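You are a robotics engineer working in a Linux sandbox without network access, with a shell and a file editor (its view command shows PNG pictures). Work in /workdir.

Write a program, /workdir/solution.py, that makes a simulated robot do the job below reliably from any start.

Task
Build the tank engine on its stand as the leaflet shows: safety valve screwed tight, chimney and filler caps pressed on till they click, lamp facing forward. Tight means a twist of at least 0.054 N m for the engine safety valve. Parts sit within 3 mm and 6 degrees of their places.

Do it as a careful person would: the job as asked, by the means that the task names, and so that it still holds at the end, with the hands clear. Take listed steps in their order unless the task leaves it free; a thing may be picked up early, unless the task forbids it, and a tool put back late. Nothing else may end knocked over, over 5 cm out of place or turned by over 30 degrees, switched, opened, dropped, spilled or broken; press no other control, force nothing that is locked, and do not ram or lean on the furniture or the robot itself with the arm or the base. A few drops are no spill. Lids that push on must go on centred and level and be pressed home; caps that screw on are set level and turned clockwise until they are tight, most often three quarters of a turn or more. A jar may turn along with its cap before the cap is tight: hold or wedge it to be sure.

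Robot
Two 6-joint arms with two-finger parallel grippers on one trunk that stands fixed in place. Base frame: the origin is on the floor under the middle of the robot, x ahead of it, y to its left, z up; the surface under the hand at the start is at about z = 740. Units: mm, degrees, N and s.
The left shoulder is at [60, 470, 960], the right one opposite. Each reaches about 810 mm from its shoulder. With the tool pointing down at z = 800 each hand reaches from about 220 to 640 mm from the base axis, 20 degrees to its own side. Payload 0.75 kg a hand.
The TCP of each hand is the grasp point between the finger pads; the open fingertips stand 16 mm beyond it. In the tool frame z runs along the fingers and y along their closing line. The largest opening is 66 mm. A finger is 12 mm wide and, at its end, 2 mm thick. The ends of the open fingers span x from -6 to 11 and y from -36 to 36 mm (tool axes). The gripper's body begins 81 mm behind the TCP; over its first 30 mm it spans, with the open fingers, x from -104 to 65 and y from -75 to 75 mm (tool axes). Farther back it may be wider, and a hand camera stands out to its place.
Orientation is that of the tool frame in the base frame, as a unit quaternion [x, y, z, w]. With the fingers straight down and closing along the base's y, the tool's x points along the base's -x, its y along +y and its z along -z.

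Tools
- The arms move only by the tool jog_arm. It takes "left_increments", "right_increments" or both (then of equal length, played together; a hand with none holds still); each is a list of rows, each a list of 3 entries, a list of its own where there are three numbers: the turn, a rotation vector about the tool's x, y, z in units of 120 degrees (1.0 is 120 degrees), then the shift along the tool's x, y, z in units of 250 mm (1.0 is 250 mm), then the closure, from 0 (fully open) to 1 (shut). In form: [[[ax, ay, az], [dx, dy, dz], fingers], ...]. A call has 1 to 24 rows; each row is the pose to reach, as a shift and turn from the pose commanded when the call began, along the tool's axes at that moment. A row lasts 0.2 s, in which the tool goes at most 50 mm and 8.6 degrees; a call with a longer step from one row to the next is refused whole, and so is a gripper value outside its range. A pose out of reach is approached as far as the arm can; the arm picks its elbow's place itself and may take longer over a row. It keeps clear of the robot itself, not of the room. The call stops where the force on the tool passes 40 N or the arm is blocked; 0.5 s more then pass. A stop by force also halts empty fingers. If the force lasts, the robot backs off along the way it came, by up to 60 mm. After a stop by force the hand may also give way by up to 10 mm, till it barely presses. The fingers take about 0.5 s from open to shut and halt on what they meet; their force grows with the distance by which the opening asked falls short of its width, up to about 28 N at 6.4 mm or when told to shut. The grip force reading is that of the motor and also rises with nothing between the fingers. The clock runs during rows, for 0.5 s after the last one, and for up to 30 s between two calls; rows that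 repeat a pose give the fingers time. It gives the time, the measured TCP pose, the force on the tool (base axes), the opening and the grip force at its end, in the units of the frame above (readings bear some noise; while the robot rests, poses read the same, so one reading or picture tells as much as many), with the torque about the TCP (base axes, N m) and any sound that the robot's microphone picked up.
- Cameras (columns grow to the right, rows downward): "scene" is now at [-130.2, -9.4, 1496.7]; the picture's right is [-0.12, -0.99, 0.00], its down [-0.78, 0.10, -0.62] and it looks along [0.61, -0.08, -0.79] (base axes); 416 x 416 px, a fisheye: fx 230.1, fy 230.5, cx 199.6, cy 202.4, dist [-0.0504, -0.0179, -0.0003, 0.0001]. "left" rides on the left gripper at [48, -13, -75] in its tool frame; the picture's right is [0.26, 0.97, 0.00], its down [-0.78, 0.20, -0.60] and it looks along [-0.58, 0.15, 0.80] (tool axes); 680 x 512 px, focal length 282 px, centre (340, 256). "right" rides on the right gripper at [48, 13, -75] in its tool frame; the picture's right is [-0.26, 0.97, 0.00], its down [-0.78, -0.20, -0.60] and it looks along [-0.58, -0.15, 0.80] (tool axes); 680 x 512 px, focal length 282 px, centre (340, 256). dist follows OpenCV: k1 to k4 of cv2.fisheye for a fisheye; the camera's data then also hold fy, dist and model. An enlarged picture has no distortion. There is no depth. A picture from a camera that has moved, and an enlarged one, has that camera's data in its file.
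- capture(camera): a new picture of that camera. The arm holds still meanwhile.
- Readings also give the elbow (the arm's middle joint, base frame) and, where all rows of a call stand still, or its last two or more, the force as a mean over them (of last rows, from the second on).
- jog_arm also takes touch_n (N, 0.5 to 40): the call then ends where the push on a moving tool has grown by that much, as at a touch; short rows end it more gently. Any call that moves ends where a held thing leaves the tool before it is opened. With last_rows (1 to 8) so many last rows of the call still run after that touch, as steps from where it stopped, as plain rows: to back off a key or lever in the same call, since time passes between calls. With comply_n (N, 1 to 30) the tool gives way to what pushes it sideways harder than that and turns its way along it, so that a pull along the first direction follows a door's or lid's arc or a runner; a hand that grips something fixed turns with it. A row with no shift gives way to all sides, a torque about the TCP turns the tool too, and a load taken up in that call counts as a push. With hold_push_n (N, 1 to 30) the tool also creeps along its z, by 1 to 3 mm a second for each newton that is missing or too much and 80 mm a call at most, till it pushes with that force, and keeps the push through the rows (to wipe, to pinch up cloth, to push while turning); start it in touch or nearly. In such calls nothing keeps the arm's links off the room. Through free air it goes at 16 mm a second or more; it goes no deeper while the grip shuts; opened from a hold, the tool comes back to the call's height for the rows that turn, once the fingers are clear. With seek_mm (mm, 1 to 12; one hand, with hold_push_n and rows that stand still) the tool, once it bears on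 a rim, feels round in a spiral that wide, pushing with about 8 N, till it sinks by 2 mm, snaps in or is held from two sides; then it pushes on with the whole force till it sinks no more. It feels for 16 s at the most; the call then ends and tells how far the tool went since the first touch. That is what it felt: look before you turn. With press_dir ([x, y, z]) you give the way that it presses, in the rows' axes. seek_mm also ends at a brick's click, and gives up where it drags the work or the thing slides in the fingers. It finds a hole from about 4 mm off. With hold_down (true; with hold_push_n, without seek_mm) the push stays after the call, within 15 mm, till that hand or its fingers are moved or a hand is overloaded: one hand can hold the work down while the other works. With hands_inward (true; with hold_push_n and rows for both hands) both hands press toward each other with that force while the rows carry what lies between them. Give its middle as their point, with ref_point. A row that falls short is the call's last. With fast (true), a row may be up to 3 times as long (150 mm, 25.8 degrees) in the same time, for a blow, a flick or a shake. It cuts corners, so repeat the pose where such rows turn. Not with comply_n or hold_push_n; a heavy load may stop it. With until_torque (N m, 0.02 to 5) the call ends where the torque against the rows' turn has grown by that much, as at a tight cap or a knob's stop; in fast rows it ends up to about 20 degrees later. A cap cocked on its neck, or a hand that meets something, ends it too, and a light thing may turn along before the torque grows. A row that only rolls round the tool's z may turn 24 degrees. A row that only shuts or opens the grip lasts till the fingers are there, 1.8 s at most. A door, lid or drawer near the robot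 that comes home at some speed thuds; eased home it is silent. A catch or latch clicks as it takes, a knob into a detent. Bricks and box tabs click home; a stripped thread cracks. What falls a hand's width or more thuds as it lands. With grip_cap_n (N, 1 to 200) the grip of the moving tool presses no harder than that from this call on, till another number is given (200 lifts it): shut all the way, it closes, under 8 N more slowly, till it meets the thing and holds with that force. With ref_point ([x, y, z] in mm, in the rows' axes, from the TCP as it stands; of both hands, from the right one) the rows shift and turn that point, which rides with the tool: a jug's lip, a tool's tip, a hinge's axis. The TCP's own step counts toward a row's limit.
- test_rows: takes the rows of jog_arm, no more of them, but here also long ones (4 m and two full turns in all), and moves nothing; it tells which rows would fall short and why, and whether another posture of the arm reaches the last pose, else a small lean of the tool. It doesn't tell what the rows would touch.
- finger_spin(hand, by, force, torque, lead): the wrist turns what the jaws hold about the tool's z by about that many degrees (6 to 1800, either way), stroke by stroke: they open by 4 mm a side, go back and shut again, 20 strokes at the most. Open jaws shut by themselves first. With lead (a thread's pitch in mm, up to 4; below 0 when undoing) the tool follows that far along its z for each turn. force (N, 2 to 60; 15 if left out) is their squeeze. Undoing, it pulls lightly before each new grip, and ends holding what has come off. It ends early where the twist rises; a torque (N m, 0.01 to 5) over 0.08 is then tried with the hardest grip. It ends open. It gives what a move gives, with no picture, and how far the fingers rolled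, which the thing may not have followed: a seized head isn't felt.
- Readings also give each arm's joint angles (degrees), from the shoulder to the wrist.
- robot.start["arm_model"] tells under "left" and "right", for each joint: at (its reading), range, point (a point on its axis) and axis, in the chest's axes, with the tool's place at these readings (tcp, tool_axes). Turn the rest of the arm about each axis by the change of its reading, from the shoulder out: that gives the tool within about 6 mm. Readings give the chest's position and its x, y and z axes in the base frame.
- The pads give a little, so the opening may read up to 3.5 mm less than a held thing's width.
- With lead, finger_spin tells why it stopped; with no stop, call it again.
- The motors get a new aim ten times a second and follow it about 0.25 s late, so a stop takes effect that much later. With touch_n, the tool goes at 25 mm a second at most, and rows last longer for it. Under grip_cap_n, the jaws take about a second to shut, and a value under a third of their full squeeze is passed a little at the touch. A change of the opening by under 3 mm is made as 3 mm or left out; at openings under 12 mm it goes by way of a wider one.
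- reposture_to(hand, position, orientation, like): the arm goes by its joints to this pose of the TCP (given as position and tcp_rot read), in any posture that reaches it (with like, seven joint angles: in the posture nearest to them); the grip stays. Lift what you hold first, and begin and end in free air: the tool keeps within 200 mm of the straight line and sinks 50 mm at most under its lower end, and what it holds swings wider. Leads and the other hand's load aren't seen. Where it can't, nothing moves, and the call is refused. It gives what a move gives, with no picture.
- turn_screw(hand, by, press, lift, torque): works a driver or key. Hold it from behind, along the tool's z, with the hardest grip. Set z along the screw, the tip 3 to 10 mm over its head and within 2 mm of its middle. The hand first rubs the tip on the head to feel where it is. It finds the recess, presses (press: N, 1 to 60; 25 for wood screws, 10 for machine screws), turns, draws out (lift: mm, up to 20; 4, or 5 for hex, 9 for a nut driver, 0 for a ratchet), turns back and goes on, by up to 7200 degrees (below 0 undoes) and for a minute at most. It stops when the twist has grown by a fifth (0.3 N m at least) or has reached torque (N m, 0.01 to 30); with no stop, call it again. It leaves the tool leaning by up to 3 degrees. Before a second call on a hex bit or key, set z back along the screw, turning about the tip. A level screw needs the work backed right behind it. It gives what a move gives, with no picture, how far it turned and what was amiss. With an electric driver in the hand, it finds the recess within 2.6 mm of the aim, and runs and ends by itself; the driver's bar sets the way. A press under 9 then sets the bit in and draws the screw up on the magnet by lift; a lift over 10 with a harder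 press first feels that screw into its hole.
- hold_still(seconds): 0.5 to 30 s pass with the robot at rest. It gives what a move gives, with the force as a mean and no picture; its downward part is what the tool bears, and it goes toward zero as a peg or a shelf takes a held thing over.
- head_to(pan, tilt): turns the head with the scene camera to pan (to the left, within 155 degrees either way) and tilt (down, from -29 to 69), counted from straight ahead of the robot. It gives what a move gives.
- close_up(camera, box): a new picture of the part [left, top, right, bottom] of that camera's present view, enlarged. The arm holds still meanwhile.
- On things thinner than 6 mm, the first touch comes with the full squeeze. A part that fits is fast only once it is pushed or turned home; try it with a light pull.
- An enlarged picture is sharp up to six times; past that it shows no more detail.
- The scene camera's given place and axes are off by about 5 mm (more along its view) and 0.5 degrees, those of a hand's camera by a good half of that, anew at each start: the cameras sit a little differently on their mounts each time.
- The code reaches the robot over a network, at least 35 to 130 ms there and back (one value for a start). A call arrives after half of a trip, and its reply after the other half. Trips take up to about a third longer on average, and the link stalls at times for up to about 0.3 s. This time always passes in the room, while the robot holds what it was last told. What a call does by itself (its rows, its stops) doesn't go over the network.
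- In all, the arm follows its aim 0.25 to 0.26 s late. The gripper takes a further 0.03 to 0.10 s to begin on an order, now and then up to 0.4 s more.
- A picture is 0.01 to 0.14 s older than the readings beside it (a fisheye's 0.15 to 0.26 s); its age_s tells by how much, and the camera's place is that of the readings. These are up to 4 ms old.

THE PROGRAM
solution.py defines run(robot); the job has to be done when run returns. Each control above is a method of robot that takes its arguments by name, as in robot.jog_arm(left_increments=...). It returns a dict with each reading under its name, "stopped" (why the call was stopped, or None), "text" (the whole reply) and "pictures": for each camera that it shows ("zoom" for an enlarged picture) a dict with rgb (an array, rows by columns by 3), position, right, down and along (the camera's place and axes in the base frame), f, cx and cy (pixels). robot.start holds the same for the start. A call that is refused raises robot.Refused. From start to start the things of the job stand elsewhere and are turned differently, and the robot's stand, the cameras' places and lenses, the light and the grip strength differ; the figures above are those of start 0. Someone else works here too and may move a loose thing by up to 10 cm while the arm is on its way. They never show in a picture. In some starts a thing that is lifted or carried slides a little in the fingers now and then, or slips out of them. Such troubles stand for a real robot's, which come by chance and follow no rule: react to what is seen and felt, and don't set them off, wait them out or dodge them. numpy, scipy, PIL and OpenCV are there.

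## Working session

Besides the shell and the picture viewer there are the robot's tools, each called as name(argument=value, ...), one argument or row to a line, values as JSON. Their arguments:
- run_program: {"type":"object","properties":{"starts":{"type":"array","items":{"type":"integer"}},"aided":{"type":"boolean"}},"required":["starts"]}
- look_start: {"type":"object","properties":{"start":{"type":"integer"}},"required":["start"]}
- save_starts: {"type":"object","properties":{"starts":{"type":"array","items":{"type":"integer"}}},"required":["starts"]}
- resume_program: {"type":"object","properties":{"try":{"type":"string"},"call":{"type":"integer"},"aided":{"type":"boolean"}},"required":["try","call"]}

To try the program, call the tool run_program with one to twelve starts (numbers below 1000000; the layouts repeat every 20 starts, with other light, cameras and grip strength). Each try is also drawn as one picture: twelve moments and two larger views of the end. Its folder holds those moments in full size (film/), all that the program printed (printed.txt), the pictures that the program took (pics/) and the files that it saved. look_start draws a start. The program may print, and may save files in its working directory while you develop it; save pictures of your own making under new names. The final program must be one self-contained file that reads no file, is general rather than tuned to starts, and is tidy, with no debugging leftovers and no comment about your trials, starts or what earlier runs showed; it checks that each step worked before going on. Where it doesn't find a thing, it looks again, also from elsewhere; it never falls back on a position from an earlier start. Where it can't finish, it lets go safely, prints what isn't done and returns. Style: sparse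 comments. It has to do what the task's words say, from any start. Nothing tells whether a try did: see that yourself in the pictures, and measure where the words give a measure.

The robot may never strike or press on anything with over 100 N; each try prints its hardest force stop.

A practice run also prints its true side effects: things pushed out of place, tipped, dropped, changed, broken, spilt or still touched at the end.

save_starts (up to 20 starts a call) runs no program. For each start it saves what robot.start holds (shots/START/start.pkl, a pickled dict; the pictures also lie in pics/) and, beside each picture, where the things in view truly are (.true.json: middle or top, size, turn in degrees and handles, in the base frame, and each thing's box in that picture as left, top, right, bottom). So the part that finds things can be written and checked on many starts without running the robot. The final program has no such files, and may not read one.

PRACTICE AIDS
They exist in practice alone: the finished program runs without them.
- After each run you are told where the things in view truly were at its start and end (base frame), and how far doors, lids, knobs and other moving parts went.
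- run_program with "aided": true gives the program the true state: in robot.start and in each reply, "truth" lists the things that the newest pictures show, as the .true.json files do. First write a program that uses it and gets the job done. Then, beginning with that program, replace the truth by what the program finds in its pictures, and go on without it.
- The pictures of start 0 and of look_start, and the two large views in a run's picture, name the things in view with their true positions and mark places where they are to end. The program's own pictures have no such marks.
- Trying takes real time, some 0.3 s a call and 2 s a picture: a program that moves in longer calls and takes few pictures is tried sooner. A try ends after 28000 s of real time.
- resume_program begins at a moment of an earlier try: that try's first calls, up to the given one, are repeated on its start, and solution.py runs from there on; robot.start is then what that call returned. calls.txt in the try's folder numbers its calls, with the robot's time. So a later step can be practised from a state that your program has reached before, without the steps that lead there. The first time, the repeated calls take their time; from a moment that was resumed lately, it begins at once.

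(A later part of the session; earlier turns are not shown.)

```bash
cd /workdir && cat src/f_arm.py
```

```text
from e_search import *


# ---------------------------------------------------------------- an arm: what it reads, where it truly is, how to move it

OPEN, RUN = 66.0, 14
# Spreads of what makes the readings untrue: the shoulder's pose, the joints' zeros, the tool's mount and a local rest.
ERRORS = np.r_[[7] * 3, [0.6] * 3, 0.7, 1, 1, 2.5, 2.5, 2.5, [1.5] * 3, [0.5] * 3, [0.35] * 3, [0.1] * 3]
SAG, PLAY = np.array([0, 0.15, 0.09, 0, 0, 0]), np.array([0.14, 0.6, 0.4, 0.12, 0.22, 0.15])
PLAY_UNDER_LOAD = np.array([0, 0.06, 0, 0, 0, 0])
NEGLIGIBLE, RUN_UP = np.array([0.04, 0.06, 0.08, 0.15, 0.12, 0.2]), np.array([0.35, 0.5, 0.5, 0.4, 0.4, 0.5])
STIFFNESS, SHOULDER_TORQUE = np.array([240, 240, 240, 120, 120, 120]), 13.5
# Degrees a row: for the elbow by its angle, for a rising shoulder by its overload.
ELBOW_PACE, SHOULDER_PACE = ((20, 35, 50, 65), (0.8, 2, 5, 20)), ((-1.2, -0.6, 0, 0.5), (8, 2.5, 0.8, 0.35))


class Setback(Exception):
    """A step that didn't work out and may be tried again."""


def six(v):
    return frame(rot(v[..., 3:]), v[..., :3])


def torques(hand, q, payload):
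    """What the arm's own weight, and what a load, puts on each joint."""
    T, axes, points = chain(hand, q)

    def of(mass, at, last=5):
        return 9.81e-3 * mass * np.sum(axes * np.cross(at[..., None, :] - points, UP), -1) * (np.arange(6) <= last)

    own = of(1.2, points[..., 1:3, :].mean(-2), 1) + of(1, points[..., 2:4, :].mean(-2), 2) + of(1, points[..., 3, :] + 80 * T[..., :3, 2])
    return own, of(payload, T[..., :3, 3])


def overload(hand, q, payload):
    """By how many N m an arm is too heavy for its shoulder to raise it briskly."""
    return -sum(torques(hand, q, payload))[..., 1] - SHOULDER_TORQUE


def offsets(hand, q, side, payload):
    """How far the joints' commands have to run ahead: by their sag and, on the side that they move to, their friction."""
    own, load = torques(hand, q, payload)
    return SAG * own + np.degrees(load / STIFFNESS) + side * (PLAY + PLAY_UNDER_LOAD * np.abs(own + load))


def between(a, b, count):
    return a + np.multiply.outer(np.arange(1, count + 1) / count, b - a)


def straight(A, B, count):
    change = between(np.zeros(6), np.r_[B[:3, 3] - A[:3, 3], rotvec(B[:3, :3] @ A[:3, :3].T)], count)
    return frame(rot(change[:, 3:]) @ A[:3, :3], A[:3, 3] + change[:, :3])


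def pose_of(picture):
    axes = np.array([picture[name] for name in ("right", "down", "along")]).T
    return frame(Rotation.from_matrix(axes).as_matrix(), picture["position"])


def view_of(picture, camera, screens=()):
    return View(picture["rgb"], picture["f"], (picture["cx"], picture["cy"]), camera, screens)


class Arm:
    """Poses are true ones, in the frame of the bench as seen; joint angles are as read."""

    def __init__(self, robot, hand):
        self.robot, self.hand = robot, hand
        self.tool = Body("palm", SHAPES["palm"], np.eye(4))
        self.camera, self.camera_fits = Camera(camera_mount(hand), self.tool), []
        self.fingers = [Body("finger", SHAPES[name], np.eye(4), self.tool) for name in ("finger", "other finger")]
        self.errors, self.spread = np.zeros(len(ERRORS)), np.diag(ERRORS ** 2)
        self.opening, self.clicked = OPEN, False
        self.load = self.q = self.picture = None
        self.read(robot.start)
        self.command, self.intent, self.side, self.trim = forward(hand, self.q), self.q, np.ones(6), np.zeros(6)
        self.in_step = False

    def read(self, reply):
        hand = self.hand
        q = np.array(reply[hand + "_joint angles"])[[0, 1, 3, 4, 5, 6]] * MIRROR[hand]
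        T, J, weights = forward(hand, q), jacobian(hand, q), np.array([1.5, 1.5, 1.5, 0.3, 0.3, 0.3])
        rest = np.r_[reply[hand + "_position"] - T[:3, 3],
                     rotvec(Rotation.from_quat(reply[hand + "_tcp_rot"]).as_matrix() @ T[:3, :3].T)]
        q += np.linalg.solve(np.eye(6) + J.T * weights @ J, J.T * weights @ rest)
        if self.q is not None:
            kept = np.r_[np.ones(18), np.full(6, np.exp(-norm(q - self.q) / 25))]
            self.errors *= kept
            self.spread = self.spread * np.outer(kept, kept) + np.diag((1 - kept ** 2) * ERRORS ** 2)
        self.reply, self.q, self.width = reply, q, reply[hand + "_width"]
        self.clicked |= bool(re.search("heard.*(snap|click)", reply.get("text", "")))
        self.tool.T = self.pose(q)
        for finger, side in zip(self.fingers, SIDES):
            finger.local = shift(0, side * self.width / 2, 0)

    def call(self, control, **arguments):
        try:
            self.read(getattr(self.robot, control)(**arguments))
        except self.robot.Refused as refusal:
            raise Setback(f"the {self.hand} arm refused: {refusal}") from None

    def ends(self, errors):
        base = shift(SHOULDER[self.hand]) @ six(errors[..., :6]) @ shift(-SHOULDER[self.hand])
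        return base, six(errors[..., 12:18] + errors[..., 18:])

    def pose(self, q, errors=None):
        errors = self.errors if errors is None else errors
        base, mount = self.ends(errors)
        return base @ forward(self.hand, q + errors[..., 6:12]) @ mount

    def joints(self, T):
        base, mount = self.ends(self.errors)
        return joints_for(self.hand, inv(base) @ T @ inv(mount)) - self.errors[6:12]

    def sensitivity(self):
        here = self.tool.at(self.pose(self.q))
        return np.array([offset(self.tool.at(T), here.T) for T in self.pose(self.q, self.errors + np.eye(24) / 100)]).T * 100

    def doubt(self):
        H = self.sensitivity()
        return H @ self.spread @ H.T

    def learn(self, spread):
        """Takes the tool's pose, as just fitted to a picture with that covariance, into the errors."""
        H, seen = self.sensitivity(), self.tool.at(self.tool.T)
        before = H @ self.spread @ H.T
        gain = self.spread @ H.T @ np.linalg.inv(before)
        for _ in range(2):
            self.errors += gain @ offset(seen, self.pose(self.q))
        self.spread -= gain @ (before - spread) @ gain.T
        self.tool.T = self.pose(self.q)

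    def within_reach(self, T, reach=603):
        """Poses drawn in, level, as far as the wrist needs."""
        base, mount = self.ends(self.errors)
        wrist = (inv(base) @ T @ inv(mount) @ [0, 0, -WRIST, 1])[..., :3] - SHOULDER[self.hand]
        excess = norm(wrist[..., :2]) - np.sqrt(np.maximum(reach ** 2 - wrist[..., 2] ** 2, 0))
        return frame(p=-unit(wrist * [1, 1, 0]) * np.maximum(excess, 0)[..., None]) @ T

    def jog(self, poses, **options):
        """Commands poses, a row each; more rows where the elbow is nearly straight, as its friction reads as a force there."""
        poses = np.vstack([self.command[None], poses])
        elbow = joints_for(self.hand, poses)[:, 2]
        counts = np.abs(np.diff(elbow)) // np.interp(np.minimum(elbow[:-1], elbow[1:]), *ELBOW_PACE) + 1
        poses = np.vstack([straight(A, B, int(count)) for A, B, count in zip(poses, poses[1:], counts)])
        for chunk in np.array_split(poses, -(-len(poses) // 24)):
            rows = [[(rotvec(D[:3, :3]) / 120).tolist(), (D[:3, 3] / 250).tolist(), 1 - self.opening / OPEN]
                    for D in inv(self.command) @ chunk]
            self.call("jog_arm", **{self.hand + "_increments": rows}, **options)
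            self.command = chunk[-1]
            if self.reply["stopped"] or "out of reach" in self.reply["text"]:
                self.command, self.intent, self.in_step = forward(self.hand, self.q), self.q, False
                raise Setback(f"the {self.hand} arm stopped: {self.reply['stopped'] or 'out of reach'}")

    @property
    def payload(self):
        return WEIGHTS.get(self.load.kind, 0.02) if self.load else 0

    @property
    def overloaded(self):
        return overload(self.hand, self.q, self.payload) > 0.4

    def follow(self, path, pace=45.0):
        """Runs along a fine path of joint angles at so many mm a row."""
        held, side = [self.intent], [self.side]
        for q in path:
            side.append(np.where((q - held[-1]) * side[-1] < -NEGLIGIBLE, -side[-1], side[-1]))
            held.append(np.where((q - held[-1]) * side[-1] > 0, q, held[-1]))
        held, side = np.array(held), np.array(side)
        self.trim *= np.exp(-(norm(held[-1] - held[0]) / 30) ** 2)
        aims = held + self.trim + offsets(self.hand, held, side, self.payload)
        aims[0] = joints_for(self.hand, self.command)
        steps = forward(self.hand, aims)
        steps = inv(steps[:-1]) @ steps[1:]
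        travel = norm(np.diff(forward(self.hand, held)[:, :3, 3], axis=0))
        rise = -np.diff(held[:, 1]) / np.interp(overload(self.hand, held[1:], self.payload), *SHOULDER_PACE)
        rows = np.max([norm(steps[:, :3, 3]) / 44, norm(rotvec(steps[:, :3, :3])) / 7.8, travel / pace, rise], 0)
        rows = np.r_[0, np.cumsum(rows + 1e-6)]
        marks = np.r_[between(0, max(rows[-1] - max(0.3, min(4.5 / pace, 0.7)), 0.5 * rows[-1]), int(rows[-1]) + 1), rows[-1], rows[-1]]
        self.intent, self.side = held[-1], side[-1]
        self.jog(forward(self.hand, np.stack([np.interp(marks, rows, column) for column in aims.T], 1)))

    def line(self, *poses):
        """The joint path of straight moves through poses."""
        path, last = [], self.pose(self.intent)
        for T in poses:
            count = int(max(norm(T[:3, 3] - last[:3, 3]), norm(rotvec(T[:3, :3] @ last[:3, :3].T))) / 1.5) + 3
            path.append(self.joints(self.within_reach(straight(last, T, count))))
            last = T
        return np.vstack(path)

    def move(self, *poses, **options):
        self.follow(self.line(*poses), **options)

    def slide(self, step, pace=4.0):
        """Shifts the command without turning it; small turns come in jumps."""
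        count = int(np.clip(round(norm(step) / pace), 1, 20))
        self.jog(frame(p=np.vstack([between(np.zeros(3), step, count), step])) @ self.command)
        self.intent = self.q

    def short_of(self, T, point):
        return apply(T, point) - apply(self.tool.T, point)

    def creep(self, T, point, way):
        """Goes on along a way, in short steps, till a point of the tool is where a pose has it or bears on something.

        Returns what is left of the way. It steers only a little, as a joint that had to turn back would stick."""
        left, stalled = self.short_of(T, point) @ way, 0
        for _ in range(14):
            if left < 0.9 or stalled > 7:
                break
            along, aside = min(left, 5.5), self.short_of(T, point) - left * way
            self.slide(along * way + unit(aside) * min(norm(aside), 0.12 * along))
            gained = left - self.short_of(T, point) @ way
            left, stalled = left - gained, stalled + max(along - gained, 2) if gained < 0.5 * along else 0
        return left

    def stir(self, T, point):
        """Leans lightly on what a point of the tool has met above a pose, and feels round in a spiral; True once it sinks."""
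        height, start = -self.short_of(T, point)[2], RANDOM.uniform(0, 360)
        for turns in between(0, 4, 96).reshape(8, -1):
            ring = about("z", start + 360 * turns)[:, 0] * (2 + turns[:, None])
            self.follow(self.joints(self.within_reach(frame(p=ring + (height - 6) * UP) @ T)), pace=2.5)
            if -self.short_of(T, point)[2] < max(height - 3, 1.5):
                self.move(shift(-self.short_of(T, point) - UP) @ T, pace=2.5)
                return True
        return False

    def lower(self, T, point, tolerance):
        """Creeps down to a pose, feeling for the way where it meets something; False if it stays too high."""
        for attempt in range(5):
            if self.creep(T, point, -UP) < tolerance:
                return True
            if attempt == 4 or not self.stir(T, point):
                return False

    def settle(self, T, way, points, tolerance):
        """Comes to a pose with each joint turning as it will further along a way; then again, trimmed by what it missed,
        till points of the tool lie within a tolerance across that way."""
        q = self.joints(T)
        onward = q - self.joints(self.within_reach(shift(-RUN * way) @ T))
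        start = q - np.where(np.abs(onward) > 0.08, np.sign(onward), self.side) * np.maximum(np.abs(onward), RUN_UP)
        for attempt in range(4):
            self.follow(between(self.intent, start, 12), pace=15)
            self.follow(between(start, q, 12), pace=7)
            miss = self.short_of(T, points)
            if miss.mean(0) @ way > 7:
                self.follow(between(q, start, 12), pace=15)
                raise Setback("something is in the hand's way")
            if attempt == 3 or norm(np.cross(miss, way)).max() < tolerance * (1 + attempt / 3):
                return
            self.trim += (0.6 if attempt else 0.85) * (q - self.q)

    def press(self, way, point):
        """Leans on what a point of the tool touches, harder and harder till it clicks; then eases off without rising."""
        J = np.degrees(jacobian(self.hand, self.q, point)[:3])
        give, before, force = J / STIFFNESS @ J.T @ way / 1000, self.tool.T, 0
        for step in (7, *[3] * 13):
            if self.clicked or norm(self.reply[self.hand + "_force"]) > 35 or self.short_of(before, point)[2] > 9:
                break
            self.slide(step * give)
            force += step
        if force:
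            self.slide((2 - force) * give - UP * max(self.short_of(before, point)[2], 0))

    def grip(self, opening, **options):
        self.opening = float(np.clip(opening, 0, OPEN))
        self.jog(np.array([self.command] * 2), **options)

    def get_in_step(self):
        """Commands the present posture anew, in free air, after which the commanded pose is known."""
        q = self.q + offsets(self.hand, self.q, 0, self.payload)
        self.command = forward(self.hand, q)
        self.call("reposture_to", hand=self.hand, position=self.command[:3, 3].tolist(),
                  orientation=Rotation.from_matrix(self.command[:3, :3]).as_quat().tolist(),
                  like=np.insert(q * MIRROR[self.hand], 2, 0).tolist())
        self.intent, self.trim, self.in_step = self.q, np.zeros(6), True

    def view(self):
        self.picture = self.robot.capture(camera=self.hand)["pictures"][self.hand]
        return view_of(self.picture, self.camera, self.fingers)

    def close_up(self, view, body, margin=12):
        """An enlarged view of a body in the last picture, or that picture where the body is large in it."""
        uv = view.project(apply(body.T, hull_corners(body.shape)))
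        size = max(1.25 * np.ptp(uv, axis=0).max() + 2 * margin, 100)
        if size > 330:
            return view
        corner = np.clip((uv.min(0) + uv.max(0) - size) / 2, 0, view.size - size)
        zoom = self.robot.close_up(camera=self.hand, box=np.r_[corner, corner + size].astype(int).tolist())["pictures"]["zoom"]
        camera = Camera(frame((inv(pose_of(self.picture)) @ pose_of(zoom))[:3, :3]), view.camera)
        camera.balance = view.camera.balance
        return view_of(zoom, camera, view.screens)

    def find_fingers(self, view):
        """Fits the camera's place on the tool to the fingers in a view of it."""
        given, fingers, found = camera_mount(self.hand), [finger.at(finger.local) for finger in self.fingers], []
        camera = Camera(given)
        views = [View(view.levels[0], view.f, view.centre, camera)]
        for start in [self.camera.local, *frame(p=RANDOM.normal(0, 4, (24, 3))) @ given]:
            camera.local = start
            fit(views, fingers, {camera: leeway(2.4, 0.3)}, (), (4, 2, 1.2, 0.8), homes={camera: given})
            found.append((edge_support(views, fingers, []), offset(camera, given)))
        self.camera_fits.append(max(found, key=lambda f: f[0] - norm(f[1][:3]) ** 2 / 2500)[1])
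        camera.local = given
        nudge(camera, np.median(self.camera_fits, 0))
        self.camera.local = camera.local
```

```bash
cd /workdir && cat src/g_scene.py
```

```text
from f_arm import *


# ---------------------------------------------------------------- room for the hand

def hand_skin():
    """Points of a shut hand, how far each goes with half the opening, and the radius that covers the gaps between them."""
    (tip, root), points, radii = SHAPES["finger"].corners[:16].reshape(2, 8, 3)[:, ::2], [], []
    for share in (0, 0.04, 0.09, 0.15, 0.22, 0.3, 0.39, 0.49, 0.6, 0.72, 0.85, 1):
        a, b, c, d = tip + share * (root - tip)
        points += [between(a, c, 4), between(c, d, 1 + int(3 * share)), between(d, b, 4), between(b, a, 1 + int(3 * share))]
        radii += [1.5 * share] * sum(map(len, points[-4:]))
    knuckle = SHAPES["finger"].skin(120)[0]
    points = np.vstack(points + [knuckle[knuckle[:, 2] < -42]])
    radii = np.r_[radii, np.full(len(points) - len(radii), 4)]
    body, normals = SHAPES["palm"].skin(420)[:2]
    body = np.vstack([body[normals[:, 2] > -0.5], SHAPES["palm"].corners])
    return (np.vstack([points, points * [1, -1, 1], body]), np.repeat([1, -1, 0], [len(points), len(points), len(body)]),
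            np.r_[radii, radii, np.full(len(body), 5)])


HAND_POINTS, HAND_SIDES, HAND_RADII = hand_skin()


def hand_points(T, opening):
    """For each tool pose and opening, the points of the hand."""
    R = T[:, :3, :3]
    apart = (R[:, :, 1] * np.reshape(opening, (-1, 1)) / 2)[:, None] * HAND_SIDES[:, None]
    return HAND_POINTS @ np.swapaxes(R, 1, 2) + apart + T[:, None, :3, 3]


def gaps(points, radii, bodies, within=16.0):
    """For each set of balls, how far it stays from the bodies."""
    points, least, reach = np.ascontiguousarray(np.moveaxis(points, -1, 0), np.float32), np.full(len(points), within), within + 5
    low, high = points.min(2).T, points.max(2).T
    for body in sorted(bodies, key=lambda body: norm(body.middle - points[:, :, 0].sum(1) / max(len(least), 1))):
        corners = np.float32(apply(body.T, hull_corners(body.shape)))
        a, b = corners.min(0) - reach, corners.max(0) + reach
        near = np.flatnonzero(np.all((low < b) & (high > a), 1) & (least > -3))
        x, y, z = points[:, near]
        sets, nth = np.nonzero((z < b[2]) & (x > a[0]) & (x < b[0]) & (y > a[1]) & (y < b[1]))
        depth = body.shape.depth(apply(inv(body.T), points[:, near[sets], nth].T), reach)
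        np.minimum.at(least, near[sets], depth - (0 if body.kind in ("table", "board") else radii[nth]))
    return least


def hand_gaps(T, opening, bodies, within=16.0):
    opening = np.broadcast_to(opening, len(T))
    return np.concatenate([np.zeros(0)] + [gaps(hand_points(T[i:i + 200], opening[i:i + 200]), HAND_RADII, bodies, within)
                                           for i in range(0, len(T), 200)])


def part_points(shape, T):
    points = np.vstack([shape.skin(500)[0], hull_corners(shape)[::1 + len(hull_corners(shape)) // 60]])
    return points @ np.swapaxes(T[:, :3, :3], 1, 2) + T[:, None, :3, 3]


def part_gaps(shape, T, bodies, within=16.0):
    points = part_points(shape, T)
    return gaps(points, np.zeros(points.shape[1]), bodies, within)


# ---------------------------------------------------------------- what is where

SURE, LIKELY = 0.7, 0.56
PAD = np.array([2.8, 0, 12.5])
FLAT_SIDED = ("toolbox", "tank", "bunker")


def doubtful(part):
    return part.carrier is None and len(part.sights) < (3 if part.rivals else 1)


class Scene:
    """The things on the table and the arms among them.

    A loose part has the sights along which a hand has seen it, and rivals: other poses that it may have, in its own
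    frame, each with the evidence that it lacks."""

    def __init__(self, robot):
        self.robot, self.arms = robot, [Arm(robot, hand) for hand in HANDS]
        self.bench = self.table = self.leaflet = self.head = self.last_loss = None
        self.floors, self.loose, self.built = [], [], []

    def things(self, *but):
        """All that can hide something."""
        return [body for body in (self.bench, self.table, self.leaflet, *self.built, *self.loose) if body not in but]

    def obstacles(self, *but):
        held = [arm.load for arm in self.arms]
        return [body for body in (*self.floors, self.leaflet, *self.built, *self.loose) if body not in (*but, *held)]

    def missing(self):
        kinds = [part.kind for part in self.loose + self.built]
        return [kind for kind, count in KIT.items() for _ in range(count - kinds.count(kind))]

    def forget(self, part):
        self.loose.remove(part)
        self.last_loss = part.middle

    def over_engine(self, places):
        x, y, z = apply(inv(self.bench.T), places).T
        return (np.abs(x) < 130) & (np.abs(y) < 50) & (z > 40)

    def grounds(self, part):
        """What a part lies on, where that is known."""
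        return [] if self.built and self.over_engine(part.middle) else [self.bench, self.table]

    # ---- moving about

    def room(self, arm, T):
        """How far a hand and its load stay from all else at some poses."""
        gap = hand_gaps(T, max(arm.opening, arm.width), self.obstacles())
        return np.minimum(gap, part_gaps(arm.load.shape, T @ arm.load.local, self.obstacles())) if arm.load else gap

    def route(self, arm, goal):
        """A joint path to a pose: up, across at the lowest level that is free, and down."""
        start = arm.pose(arm.intent)
        across = arm.pose(np.vstack([arm.intent, between(arm.intent, arm.joints(goal), 40)]))
        lowest = hand_points(across, OPEN)[..., 2].min(1)
        if arm.load:
            lowest = np.minimum(lowest, part_points(arm.load.shape, across @ arm.load.local)[..., 2].min(1))
        needed = np.repeat(np.insert(np.minimum(self.room(arm, across[[0, -1]]), 4), 1, 13.5) - 1.5, [6, 21, 6])
        found = []
        for slant in (0, 1):
            for level in self.bench.T[2, 3] + np.array([25, 50, 80, 110, 150, 190, 230, 290]):
                ways = UP + slant * across[:, :3, 2] * [1, 1, 0] / np.minimum(across[:, 2:3, 2], -0.7)
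                raised = frame(p=np.maximum(level - lowest, 0)[:, None] * ways) @ across
                poses = np.vstack([straight(start, raised[0], 12), raised, straight(raised[-1], goal, 12)])
                reach = np.interp(np.arange(65), [0, 12, 52, 64], [603, 594, 594, 603])
                path = np.clip(arm.joints(arm.within_reach(poses, reach)), Q_LOW - 8, Q_HIGH + 4)
                found.append(((self.room(arm, arm.pose(path[::2])) - needed).min(), path))
                if found[-1][0] > 0:
                    return path
        spare, path = max(found, key=lambda f: f[0])
        if spare < -3:
            raise Setback("there is no free way for the hand")
        return path

    def relieve(self, arm):
        """Lifts a load that is too much for the shoulder by the elbow, and swings it inward before the shoulder follows."""
        hand, q = arm.hand, arm.intent
        R, wrist = forward(hand, q)[:3, :3], chain(hand, np.r_[q[:2], min(q[2], 23), q[3:]])[2][3]
        turns = RANDOM.normal(0, 1, (600, 3)) * np.linspace(0, 40, 600)[:, None]
        swung = joints_for(hand, frame(rot(turns) @ R, wrist) @ shift(0, 0, WRIST))
        cost = norm(turns) / 40 + 4 * np.maximum(overload(hand, swung, arm.payload), 0) + np.abs(swung - q).max(1) / 100
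        cost[joint_room(swung + [0, -5, 20, 0, 0, 0]) < 0] += 100
        paths = [np.vstack([between(swung[0], swung[i], 8), between(swung[i], swung[i] + [0, -20, 22, 0, 0, 0], 8)])
                 for i in np.argsort(cost)[:60]]
        wanted = min(self.room(arm, arm.pose(swung[:1]))[0], 12) - 2
        path = max(paths, key=lambda path: min(self.room(arm, arm.pose(path)).min(), wanted))
        arm.follow(between(q, swung[0], 8), pace=8)
        arm.follow(path, pace=20)

    def lift(self, arm, goal):
        if arm.overloaded:
            self.relieve(arm)
        else:
            arm.move(goal, pace=8)

    def steady(self, arm):
        """Has an arm that was stopped rise clear and get in step again."""
        if not arm.in_step:
            if self.bench and not arm.overloaded:
                arm.slide(arm.short_of(arm.within_reach(shift(0, 0, 45) @ arm.tool.T, 596), PAD), pace=10)
            arm.get_in_step()

    def park(self, arm):
        self.steady(arm)
        q = joints_for(arm.hand, frame(DOWN, SHOULDER[arm.hand] * [1, 1.15, 1] + [280, 0, 70]))
        if norm(q - arm.q) > 8:
            arm.follow(self.route(arm, arm.pose(q)) if self.bench else between(arm.intent, q, 40))

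    def travel(self, arm, goal):
        self.park(next(other for other in self.arms if other is not arm))
        self.steady(arm)
        if arm.overloaded:
            self.relieve(arm)
        arm.follow(self.route(arm, arm.within_reach(goal, 600)))

    def peer(self, aim, distance=140, toward=None, arms=None, count=4000):
        """Takes a hand, and returns it, to where its camera sees a body well: along a direction or else aslant and anew."""
        points = apply(aim.T, aim.shape.skin(40)[0]) if aim.shape else aim.middle[None]
        distance += 1.2 * aim.shape.radius if aim.shape else 0
        R = about("z", RANDOM.uniform(0, 360, count)) @ rot(RANDOM.normal(0, 21, (count, 3)) * [1, 1, 0]) @ DOWN
        away = RANDOM.uniform(1, 2.2, count)
        rays = unit(RANDOM.uniform([-0.3, -0.6, 1], [0.3, -0.3, 1], (count, 3))) * distance * away[:, None]
        found = []
        for arm in arms or self.arms:
            T = frame(R, aim.middle - np.einsum("nij,nj->ni", R, apply(arm.camera.local, rays)))
            q, eyes = arm.joints(T), (T @ arm.camera.local)[:, :3, 3]
            sights = aim.middle - eyes
            cost = np.abs(q - arm.q).max(1) / 60 + 2 * away + np.where(joint_room(q) > 6, 0, np.inf)
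            cost += np.abs(angle(sights, -UP) - 38) / 12 if toward is None else angle(sights, toward) / 8
            for seen in aim.sights[-3:]:
                cost += 5 * np.maximum(1 - angle(sights, seen) / 50, 0)
            best = np.argsort(cost)[:200]
            best = best[np.isfinite(cost[best]) & (hand_gaps(T[best], arm.opening, self.obstacles(), 25.0) > 20)]
            found += [(cost[i] - 6 * in_sight(eyes[i], points, self.things(aim), 5).mean(), arm, T[i]) for i in best[:30]]
        if not found:
            raise Setback(f"no hand gets a view of the {aim.kind}")
        _, arm, goal = min(found, key=lambda f: f[0])
        self.travel(arm, goal)
        return arm

    # ---- the head's camera

    def overview(self):
        """The whole table, joined from enlarged pictures, with the arms out of the way."""
        for arm in self.arms:
            self.park(arm)
        if self.head is None:
            self.robot.head_to(pan=0, tilt=50)
        picture = self.robot.capture(camera="scene")["pictures"]["scene"]
        given = Camera(pose_of(picture))
        area = np.stack(np.meshgrid(np.arange(230, 830, 20), np.arange(-690, 600, 20), [740, 830]), -1).reshape(-1, 3)
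        flat = apply(inv(given.T), area)
        flat = flat[:, :2] / flat[:, 2:]
        slant = np.arctan(norm(flat))
        bent = slant * np.polyval([*picture.get("dist", [])[::-1], 1], slant ** 2)
        pixels = unit(flat) * bent[:, None] * picture["f"] + [picture["cx"], picture["cy"]]
        tiles = []
        for cell in np.unique((pixels - pixels.min(0)) // 64, axis=0):
            corner = np.clip(pixels.min(0) + 64 * cell - 3, 0, np.array(picture["rgb"].shape[1::-1]) - 70).astype(int)
            zoom = self.robot.close_up(camera="scene", box=[*corner.tolist(), *(corner + 70).tolist()])["pictures"]["zoom"]
            tiles.append(view_of(zoom, Camera(pose_of(zoom))))
        view = mosaic(tiles, given, 1100, flat.min(0), flat.max(0))
        view.screens = [Body("shroud", SHAPES["shroud"], arm.tool.T) for arm in self.arms]
        view.camera = self.head = self.head or given
        return view

    def find_fixtures(self):
        for _ in range(3):
            self.head = None
            view = self.overview()
            self.bench = find_bench(view, 749)
            if self.bench:
                self.table = Body("table", SHAPES["table"], self.bench.T)
                self.floors = [self.table] + [Body(kind, SHAPES[kind], self.bench.T) for kind in ("board", "fixtures")]
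                self.floors.append(Body("platform", SHAPES["platform"], np.eye(4)))
                self.leaflet = find_leaflet(Canvas(view, [self.bench, self.table], 4), self.bench)
                return view
        raise Setback("the stand isn't in sight")

    def search(self, canvas, kind, others, centre, reach):
        """The likeliest poses of a part within reach of a centre, on the table or on the engine."""
        def on_table(places):
            x, y, _ = apply(inv(self.bench.T), places).T
            return (norm(places - centre) < reach) & (np.abs(x) < 630) & (y < 250) & (y > -420)

        def on_engine(places):
            return (norm(places - centre) < reach) & self.over_engine(places)

        level = self.bench.T[2, 3]
        found = search(canvas, kind, others, [self.bench, self.table], level - 4, on_table)
        for height in (61, 90, 119) if len(self.built) > 2 else ():
            found += search(canvas, kind, others, [], level + height, on_engine, 2)
        return ranked(found)

    def find_parts(self, view, step, reach=np.inf):
        """Searches a picture for the parts whose places aren't known; returns those that it finds."""
        canvas, count = Canvas(view, self.things(), step), len(self.loose)
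        for kind in self.missing():
            found = self.search(canvas, kind, self.things(), view.eye, reach)
            if found and found[0][0].match > LIKELY and found[0][0].total > 0:
                part = found[0][1]
                poses = [other.T for _, other in found[1:4] if norm(other.middle - part.middle) < 25] + look_alikes(part)
                part.rivals = [(0, inv(part.T) @ T) for T in poses]
                self.loose.append(part)
                canvas.add(part)
        return self.loose[count:]

    # ---- the hands' cameras

    def look(self, arm, fingers=False):
        """A picture from a hand, whose true pose is then learnt from the bench and the engine in it."""
        view = arm.view()
        if fingers:
            arm.find_fingers(view)
        self.locate(arm, view)
        return view.frozen()

    def locate(self, arm, view):
        tool, spread = arm.tool, arm.doubt()
        blur = np.sqrt(np.trace(spread[:3, :3])) + 3 * np.sqrt(np.trace(spread[3:, 3:]))
        marks = [self.bench] + [part for part in self.built if part.shape.radius > 40]
        free = {tool: spread} | {part: leeway(0.3, 0.2) for part in marks if part.kind == "chassis"}
        start, others = {body: body.local for body in free}, self.things(*marks)
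        if blur > 6:
            large, found = marks + [part for part in self.loose if part.shape.radius > 25], []
            for attempt in range(10):
                tool.local = start[tool]
                nudge(tool, 0.8 * bool(attempt) * RANDOM.multivariate_normal(np.zeros(6), spread))
                fit([view], large, {tool: 4 * spread}, (), np.geomspace(1.5 * blur, 2.5, 4), 100, start)
                found.append((edge_support([view], large, []), tool.local))
                if found[-1][0] > 0.66:
                    break
            tool.local = max(found, key=lambda f: f[0])[1]
            spreads = fit([view], marks, free, others, (4, 2, 1.2), 400, start)
        else:
            spreads = fit([view], marks, free, others, (3 + 1.5 * blur, 2, 1.2), 400, start, guesses=400)
        if edge_support([view], marks, others) > 0.5:
            arm.learn(spreads[tool])
            balance_by_board(view, self.bench, self.things(self.bench))
        else:
            for body, local in start.items():
                body.local = local

    def calibrate(self, arm):
        """Learns an arm's errors from views of the bench, and its camera's place from its fingers in them."""
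        side = np.sign(SHOULDER[arm.hand][1])
        middle = self.bench.T[:3, 3] + [-40, 0, 0]
        for opening, out, toward in ((50, 230, (1, -0.5, -1.6)), (28, 120, (0, -1, -1.3)), (12, 200, (0.5, 0.6, -1.6))):
            arm.opening, spot = opening, shift(middle + [0, side * (out + max(0, -side * middle[1])), 0])
            with suppress(Setback):
                self.look(self.peer(Body("bench", None, spot), 240, np.multiply(toward, [1, side, 1]), [arm]), fingers=True)

    def confirm(self, arm, view, part):
        """Fits a loose part to a hand's view, weighing its rivals and, if it matches badly, all around; False if it's gone."""
        others, near = self.things(part), arm.close_up(view, part)

        def weigh(handicap, T):
            proof, body = polish(near, part.at(T), others, self.grounds(part.at(T)))
            return proof._replace(total=proof.total - handicap), body

        found = ranked([weigh(handicap, part.T @ D) for handicap, D in [(0, np.eye(4))] + part.rivals])
        if found[0][0].match < SURE:
            canvas = Canvas(view, others, 1 if part.shape.radius < 30 else 2)
            wider = self.search(canvas, part.kind, others, part.middle, 130 + part.shape.radius)
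            if wider and wider[0][0].match > 0.5:
                fresh = wider[0][1]
                near = arm.close_up(view, fresh) if norm(fresh.middle - part.middle) > 6 else near
                found = ranked(found + [weigh(6, T) for T in [body.T for _, body in wider[:3]] + look_alikes(fresh)])
        proof, best = found[0]
        stayed = alike(part.kind, best.T, part.T, 5, 10)
        if proof.match < (0.45 if stayed and part.sights else LIKELY):
            self.forget(part)
            return False
        part.T = nearest_twin(part.kind, best.T, part.T)
        part.sights = part.sights[0 if stayed else -1:] + [best.middle - view.eye]
        part.rivals = [(proof.total - other.total, inv(part.T) @ body.T) for other, body in found[1:4]
                       if proof.total - other.total < np.clip(0.15 * proof.total, 12, 40) and norm(body.middle - best.middle) < 25]
        return True

    def inspect(self, arm, aim):
        """Looks with a hand at its aim, at the other parts in doubt that show well, and for missing ones."""
        view = self.look(arm)
        for part in list(self.loose):
            sight = part.middle - view.eye
            telling = norm(sight) < 230 + 3 * part.shape.radius and all(angle(sight, seen) > 25 for seen in part.sights)
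            if part is aim or doubtful(part) and telling and view.shows(part, self.things(part)) > 0.8:
                self.confirm(arm, view, part)
        for part in self.find_parts(view, 1, 450) if self.missing() else ():
            self.confirm(arm, view, part)

    def survey(self, kinds):
        """Has a near look at each part in doubt, and at all the table while one of some kinds is missing."""
        spots = list(apply(self.bench.T, [(x * s, y, 0) for y, s in ((-130, 1), (110, -1)) for x in range(-480, 481, 240)]))
        if self.last_loss is not None:
            spots = sorted(spots + [self.last_loss] * 2, key=lambda spot: norm(spot - self.last_loss))
        spots, seen = [Body("table", None, shift(spot)) for spot in spots], []
        for _ in range(60):
            parts, wanting = [part for part in self.loose if doubtful(part)], set(kinds) & set(self.missing())
            if not parts and not (wanting and spots):
                break
            aim = max(parts, key=lambda part: part.middle[1]) if parts else spots.pop(0)
            try:
                aim.sights = aim.sights if parts else seen[-1:]
                arm = self.peer(aim, 140 if parts else 220)
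                seen.append(aim.middle - arm.camera.middle)
                self.inspect(arm, aim)
            except Setback:
                aim.sights.append(-UP)
        if set(kinds) & set(self.missing()):
            self.find_parts(self.overview(), 2)

    def look_at_load(self, arm):
        """Learns how the held part sits in the fingers; False if that is other than thought."""
        part, view = arm.load, self.look(arm)
        near, others, axes, start = arm.close_up(view, part), self.things(part), arm.tool.T[:3, :3], part.T
        skew = 0.25 if part.kind in FLAT_SIDED else 1.5
        fit([near], [part], {part: leeway([1, 0.5, 1], [skew, 4, skew], axes)}, others, (3, 1.5, 1))
        proof = evidence([near], part, others)
        poses = [part.T @ D for _, D in part.rivals]
        if proof.match < SURE:
            pad = apply(arm.tool.T, PAD)
            poses += [shift(0, 0, -slide) @ turned(start, rot(turn * axes[:, 1]), pad)
                      for turn in (0, -12, 12, -28, 28) for slide in (0, 6)]
        needed = proof.total + np.clip(0.1 * proof.total, 10, 40)
        for other in [part.at(T) for T in poses]:
            fit([near], [other], {other: leeway([3, 0.7, 3], [skew, 10, skew], axes)}, others, (7, 3.5, 2, 1), 150)
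            proof = evidence([near], other, others)
            if proof.total > needed and proof.match > LIKELY:
                part.T, part.rivals, needed = other.T, [], proof.total
        if part.kind == "lamp":
            spin([near], part, others, 180, 20)
            spin([near], part, others, 12, 2)
        return alike(part.kind, part.T, start, 3, 7)
```

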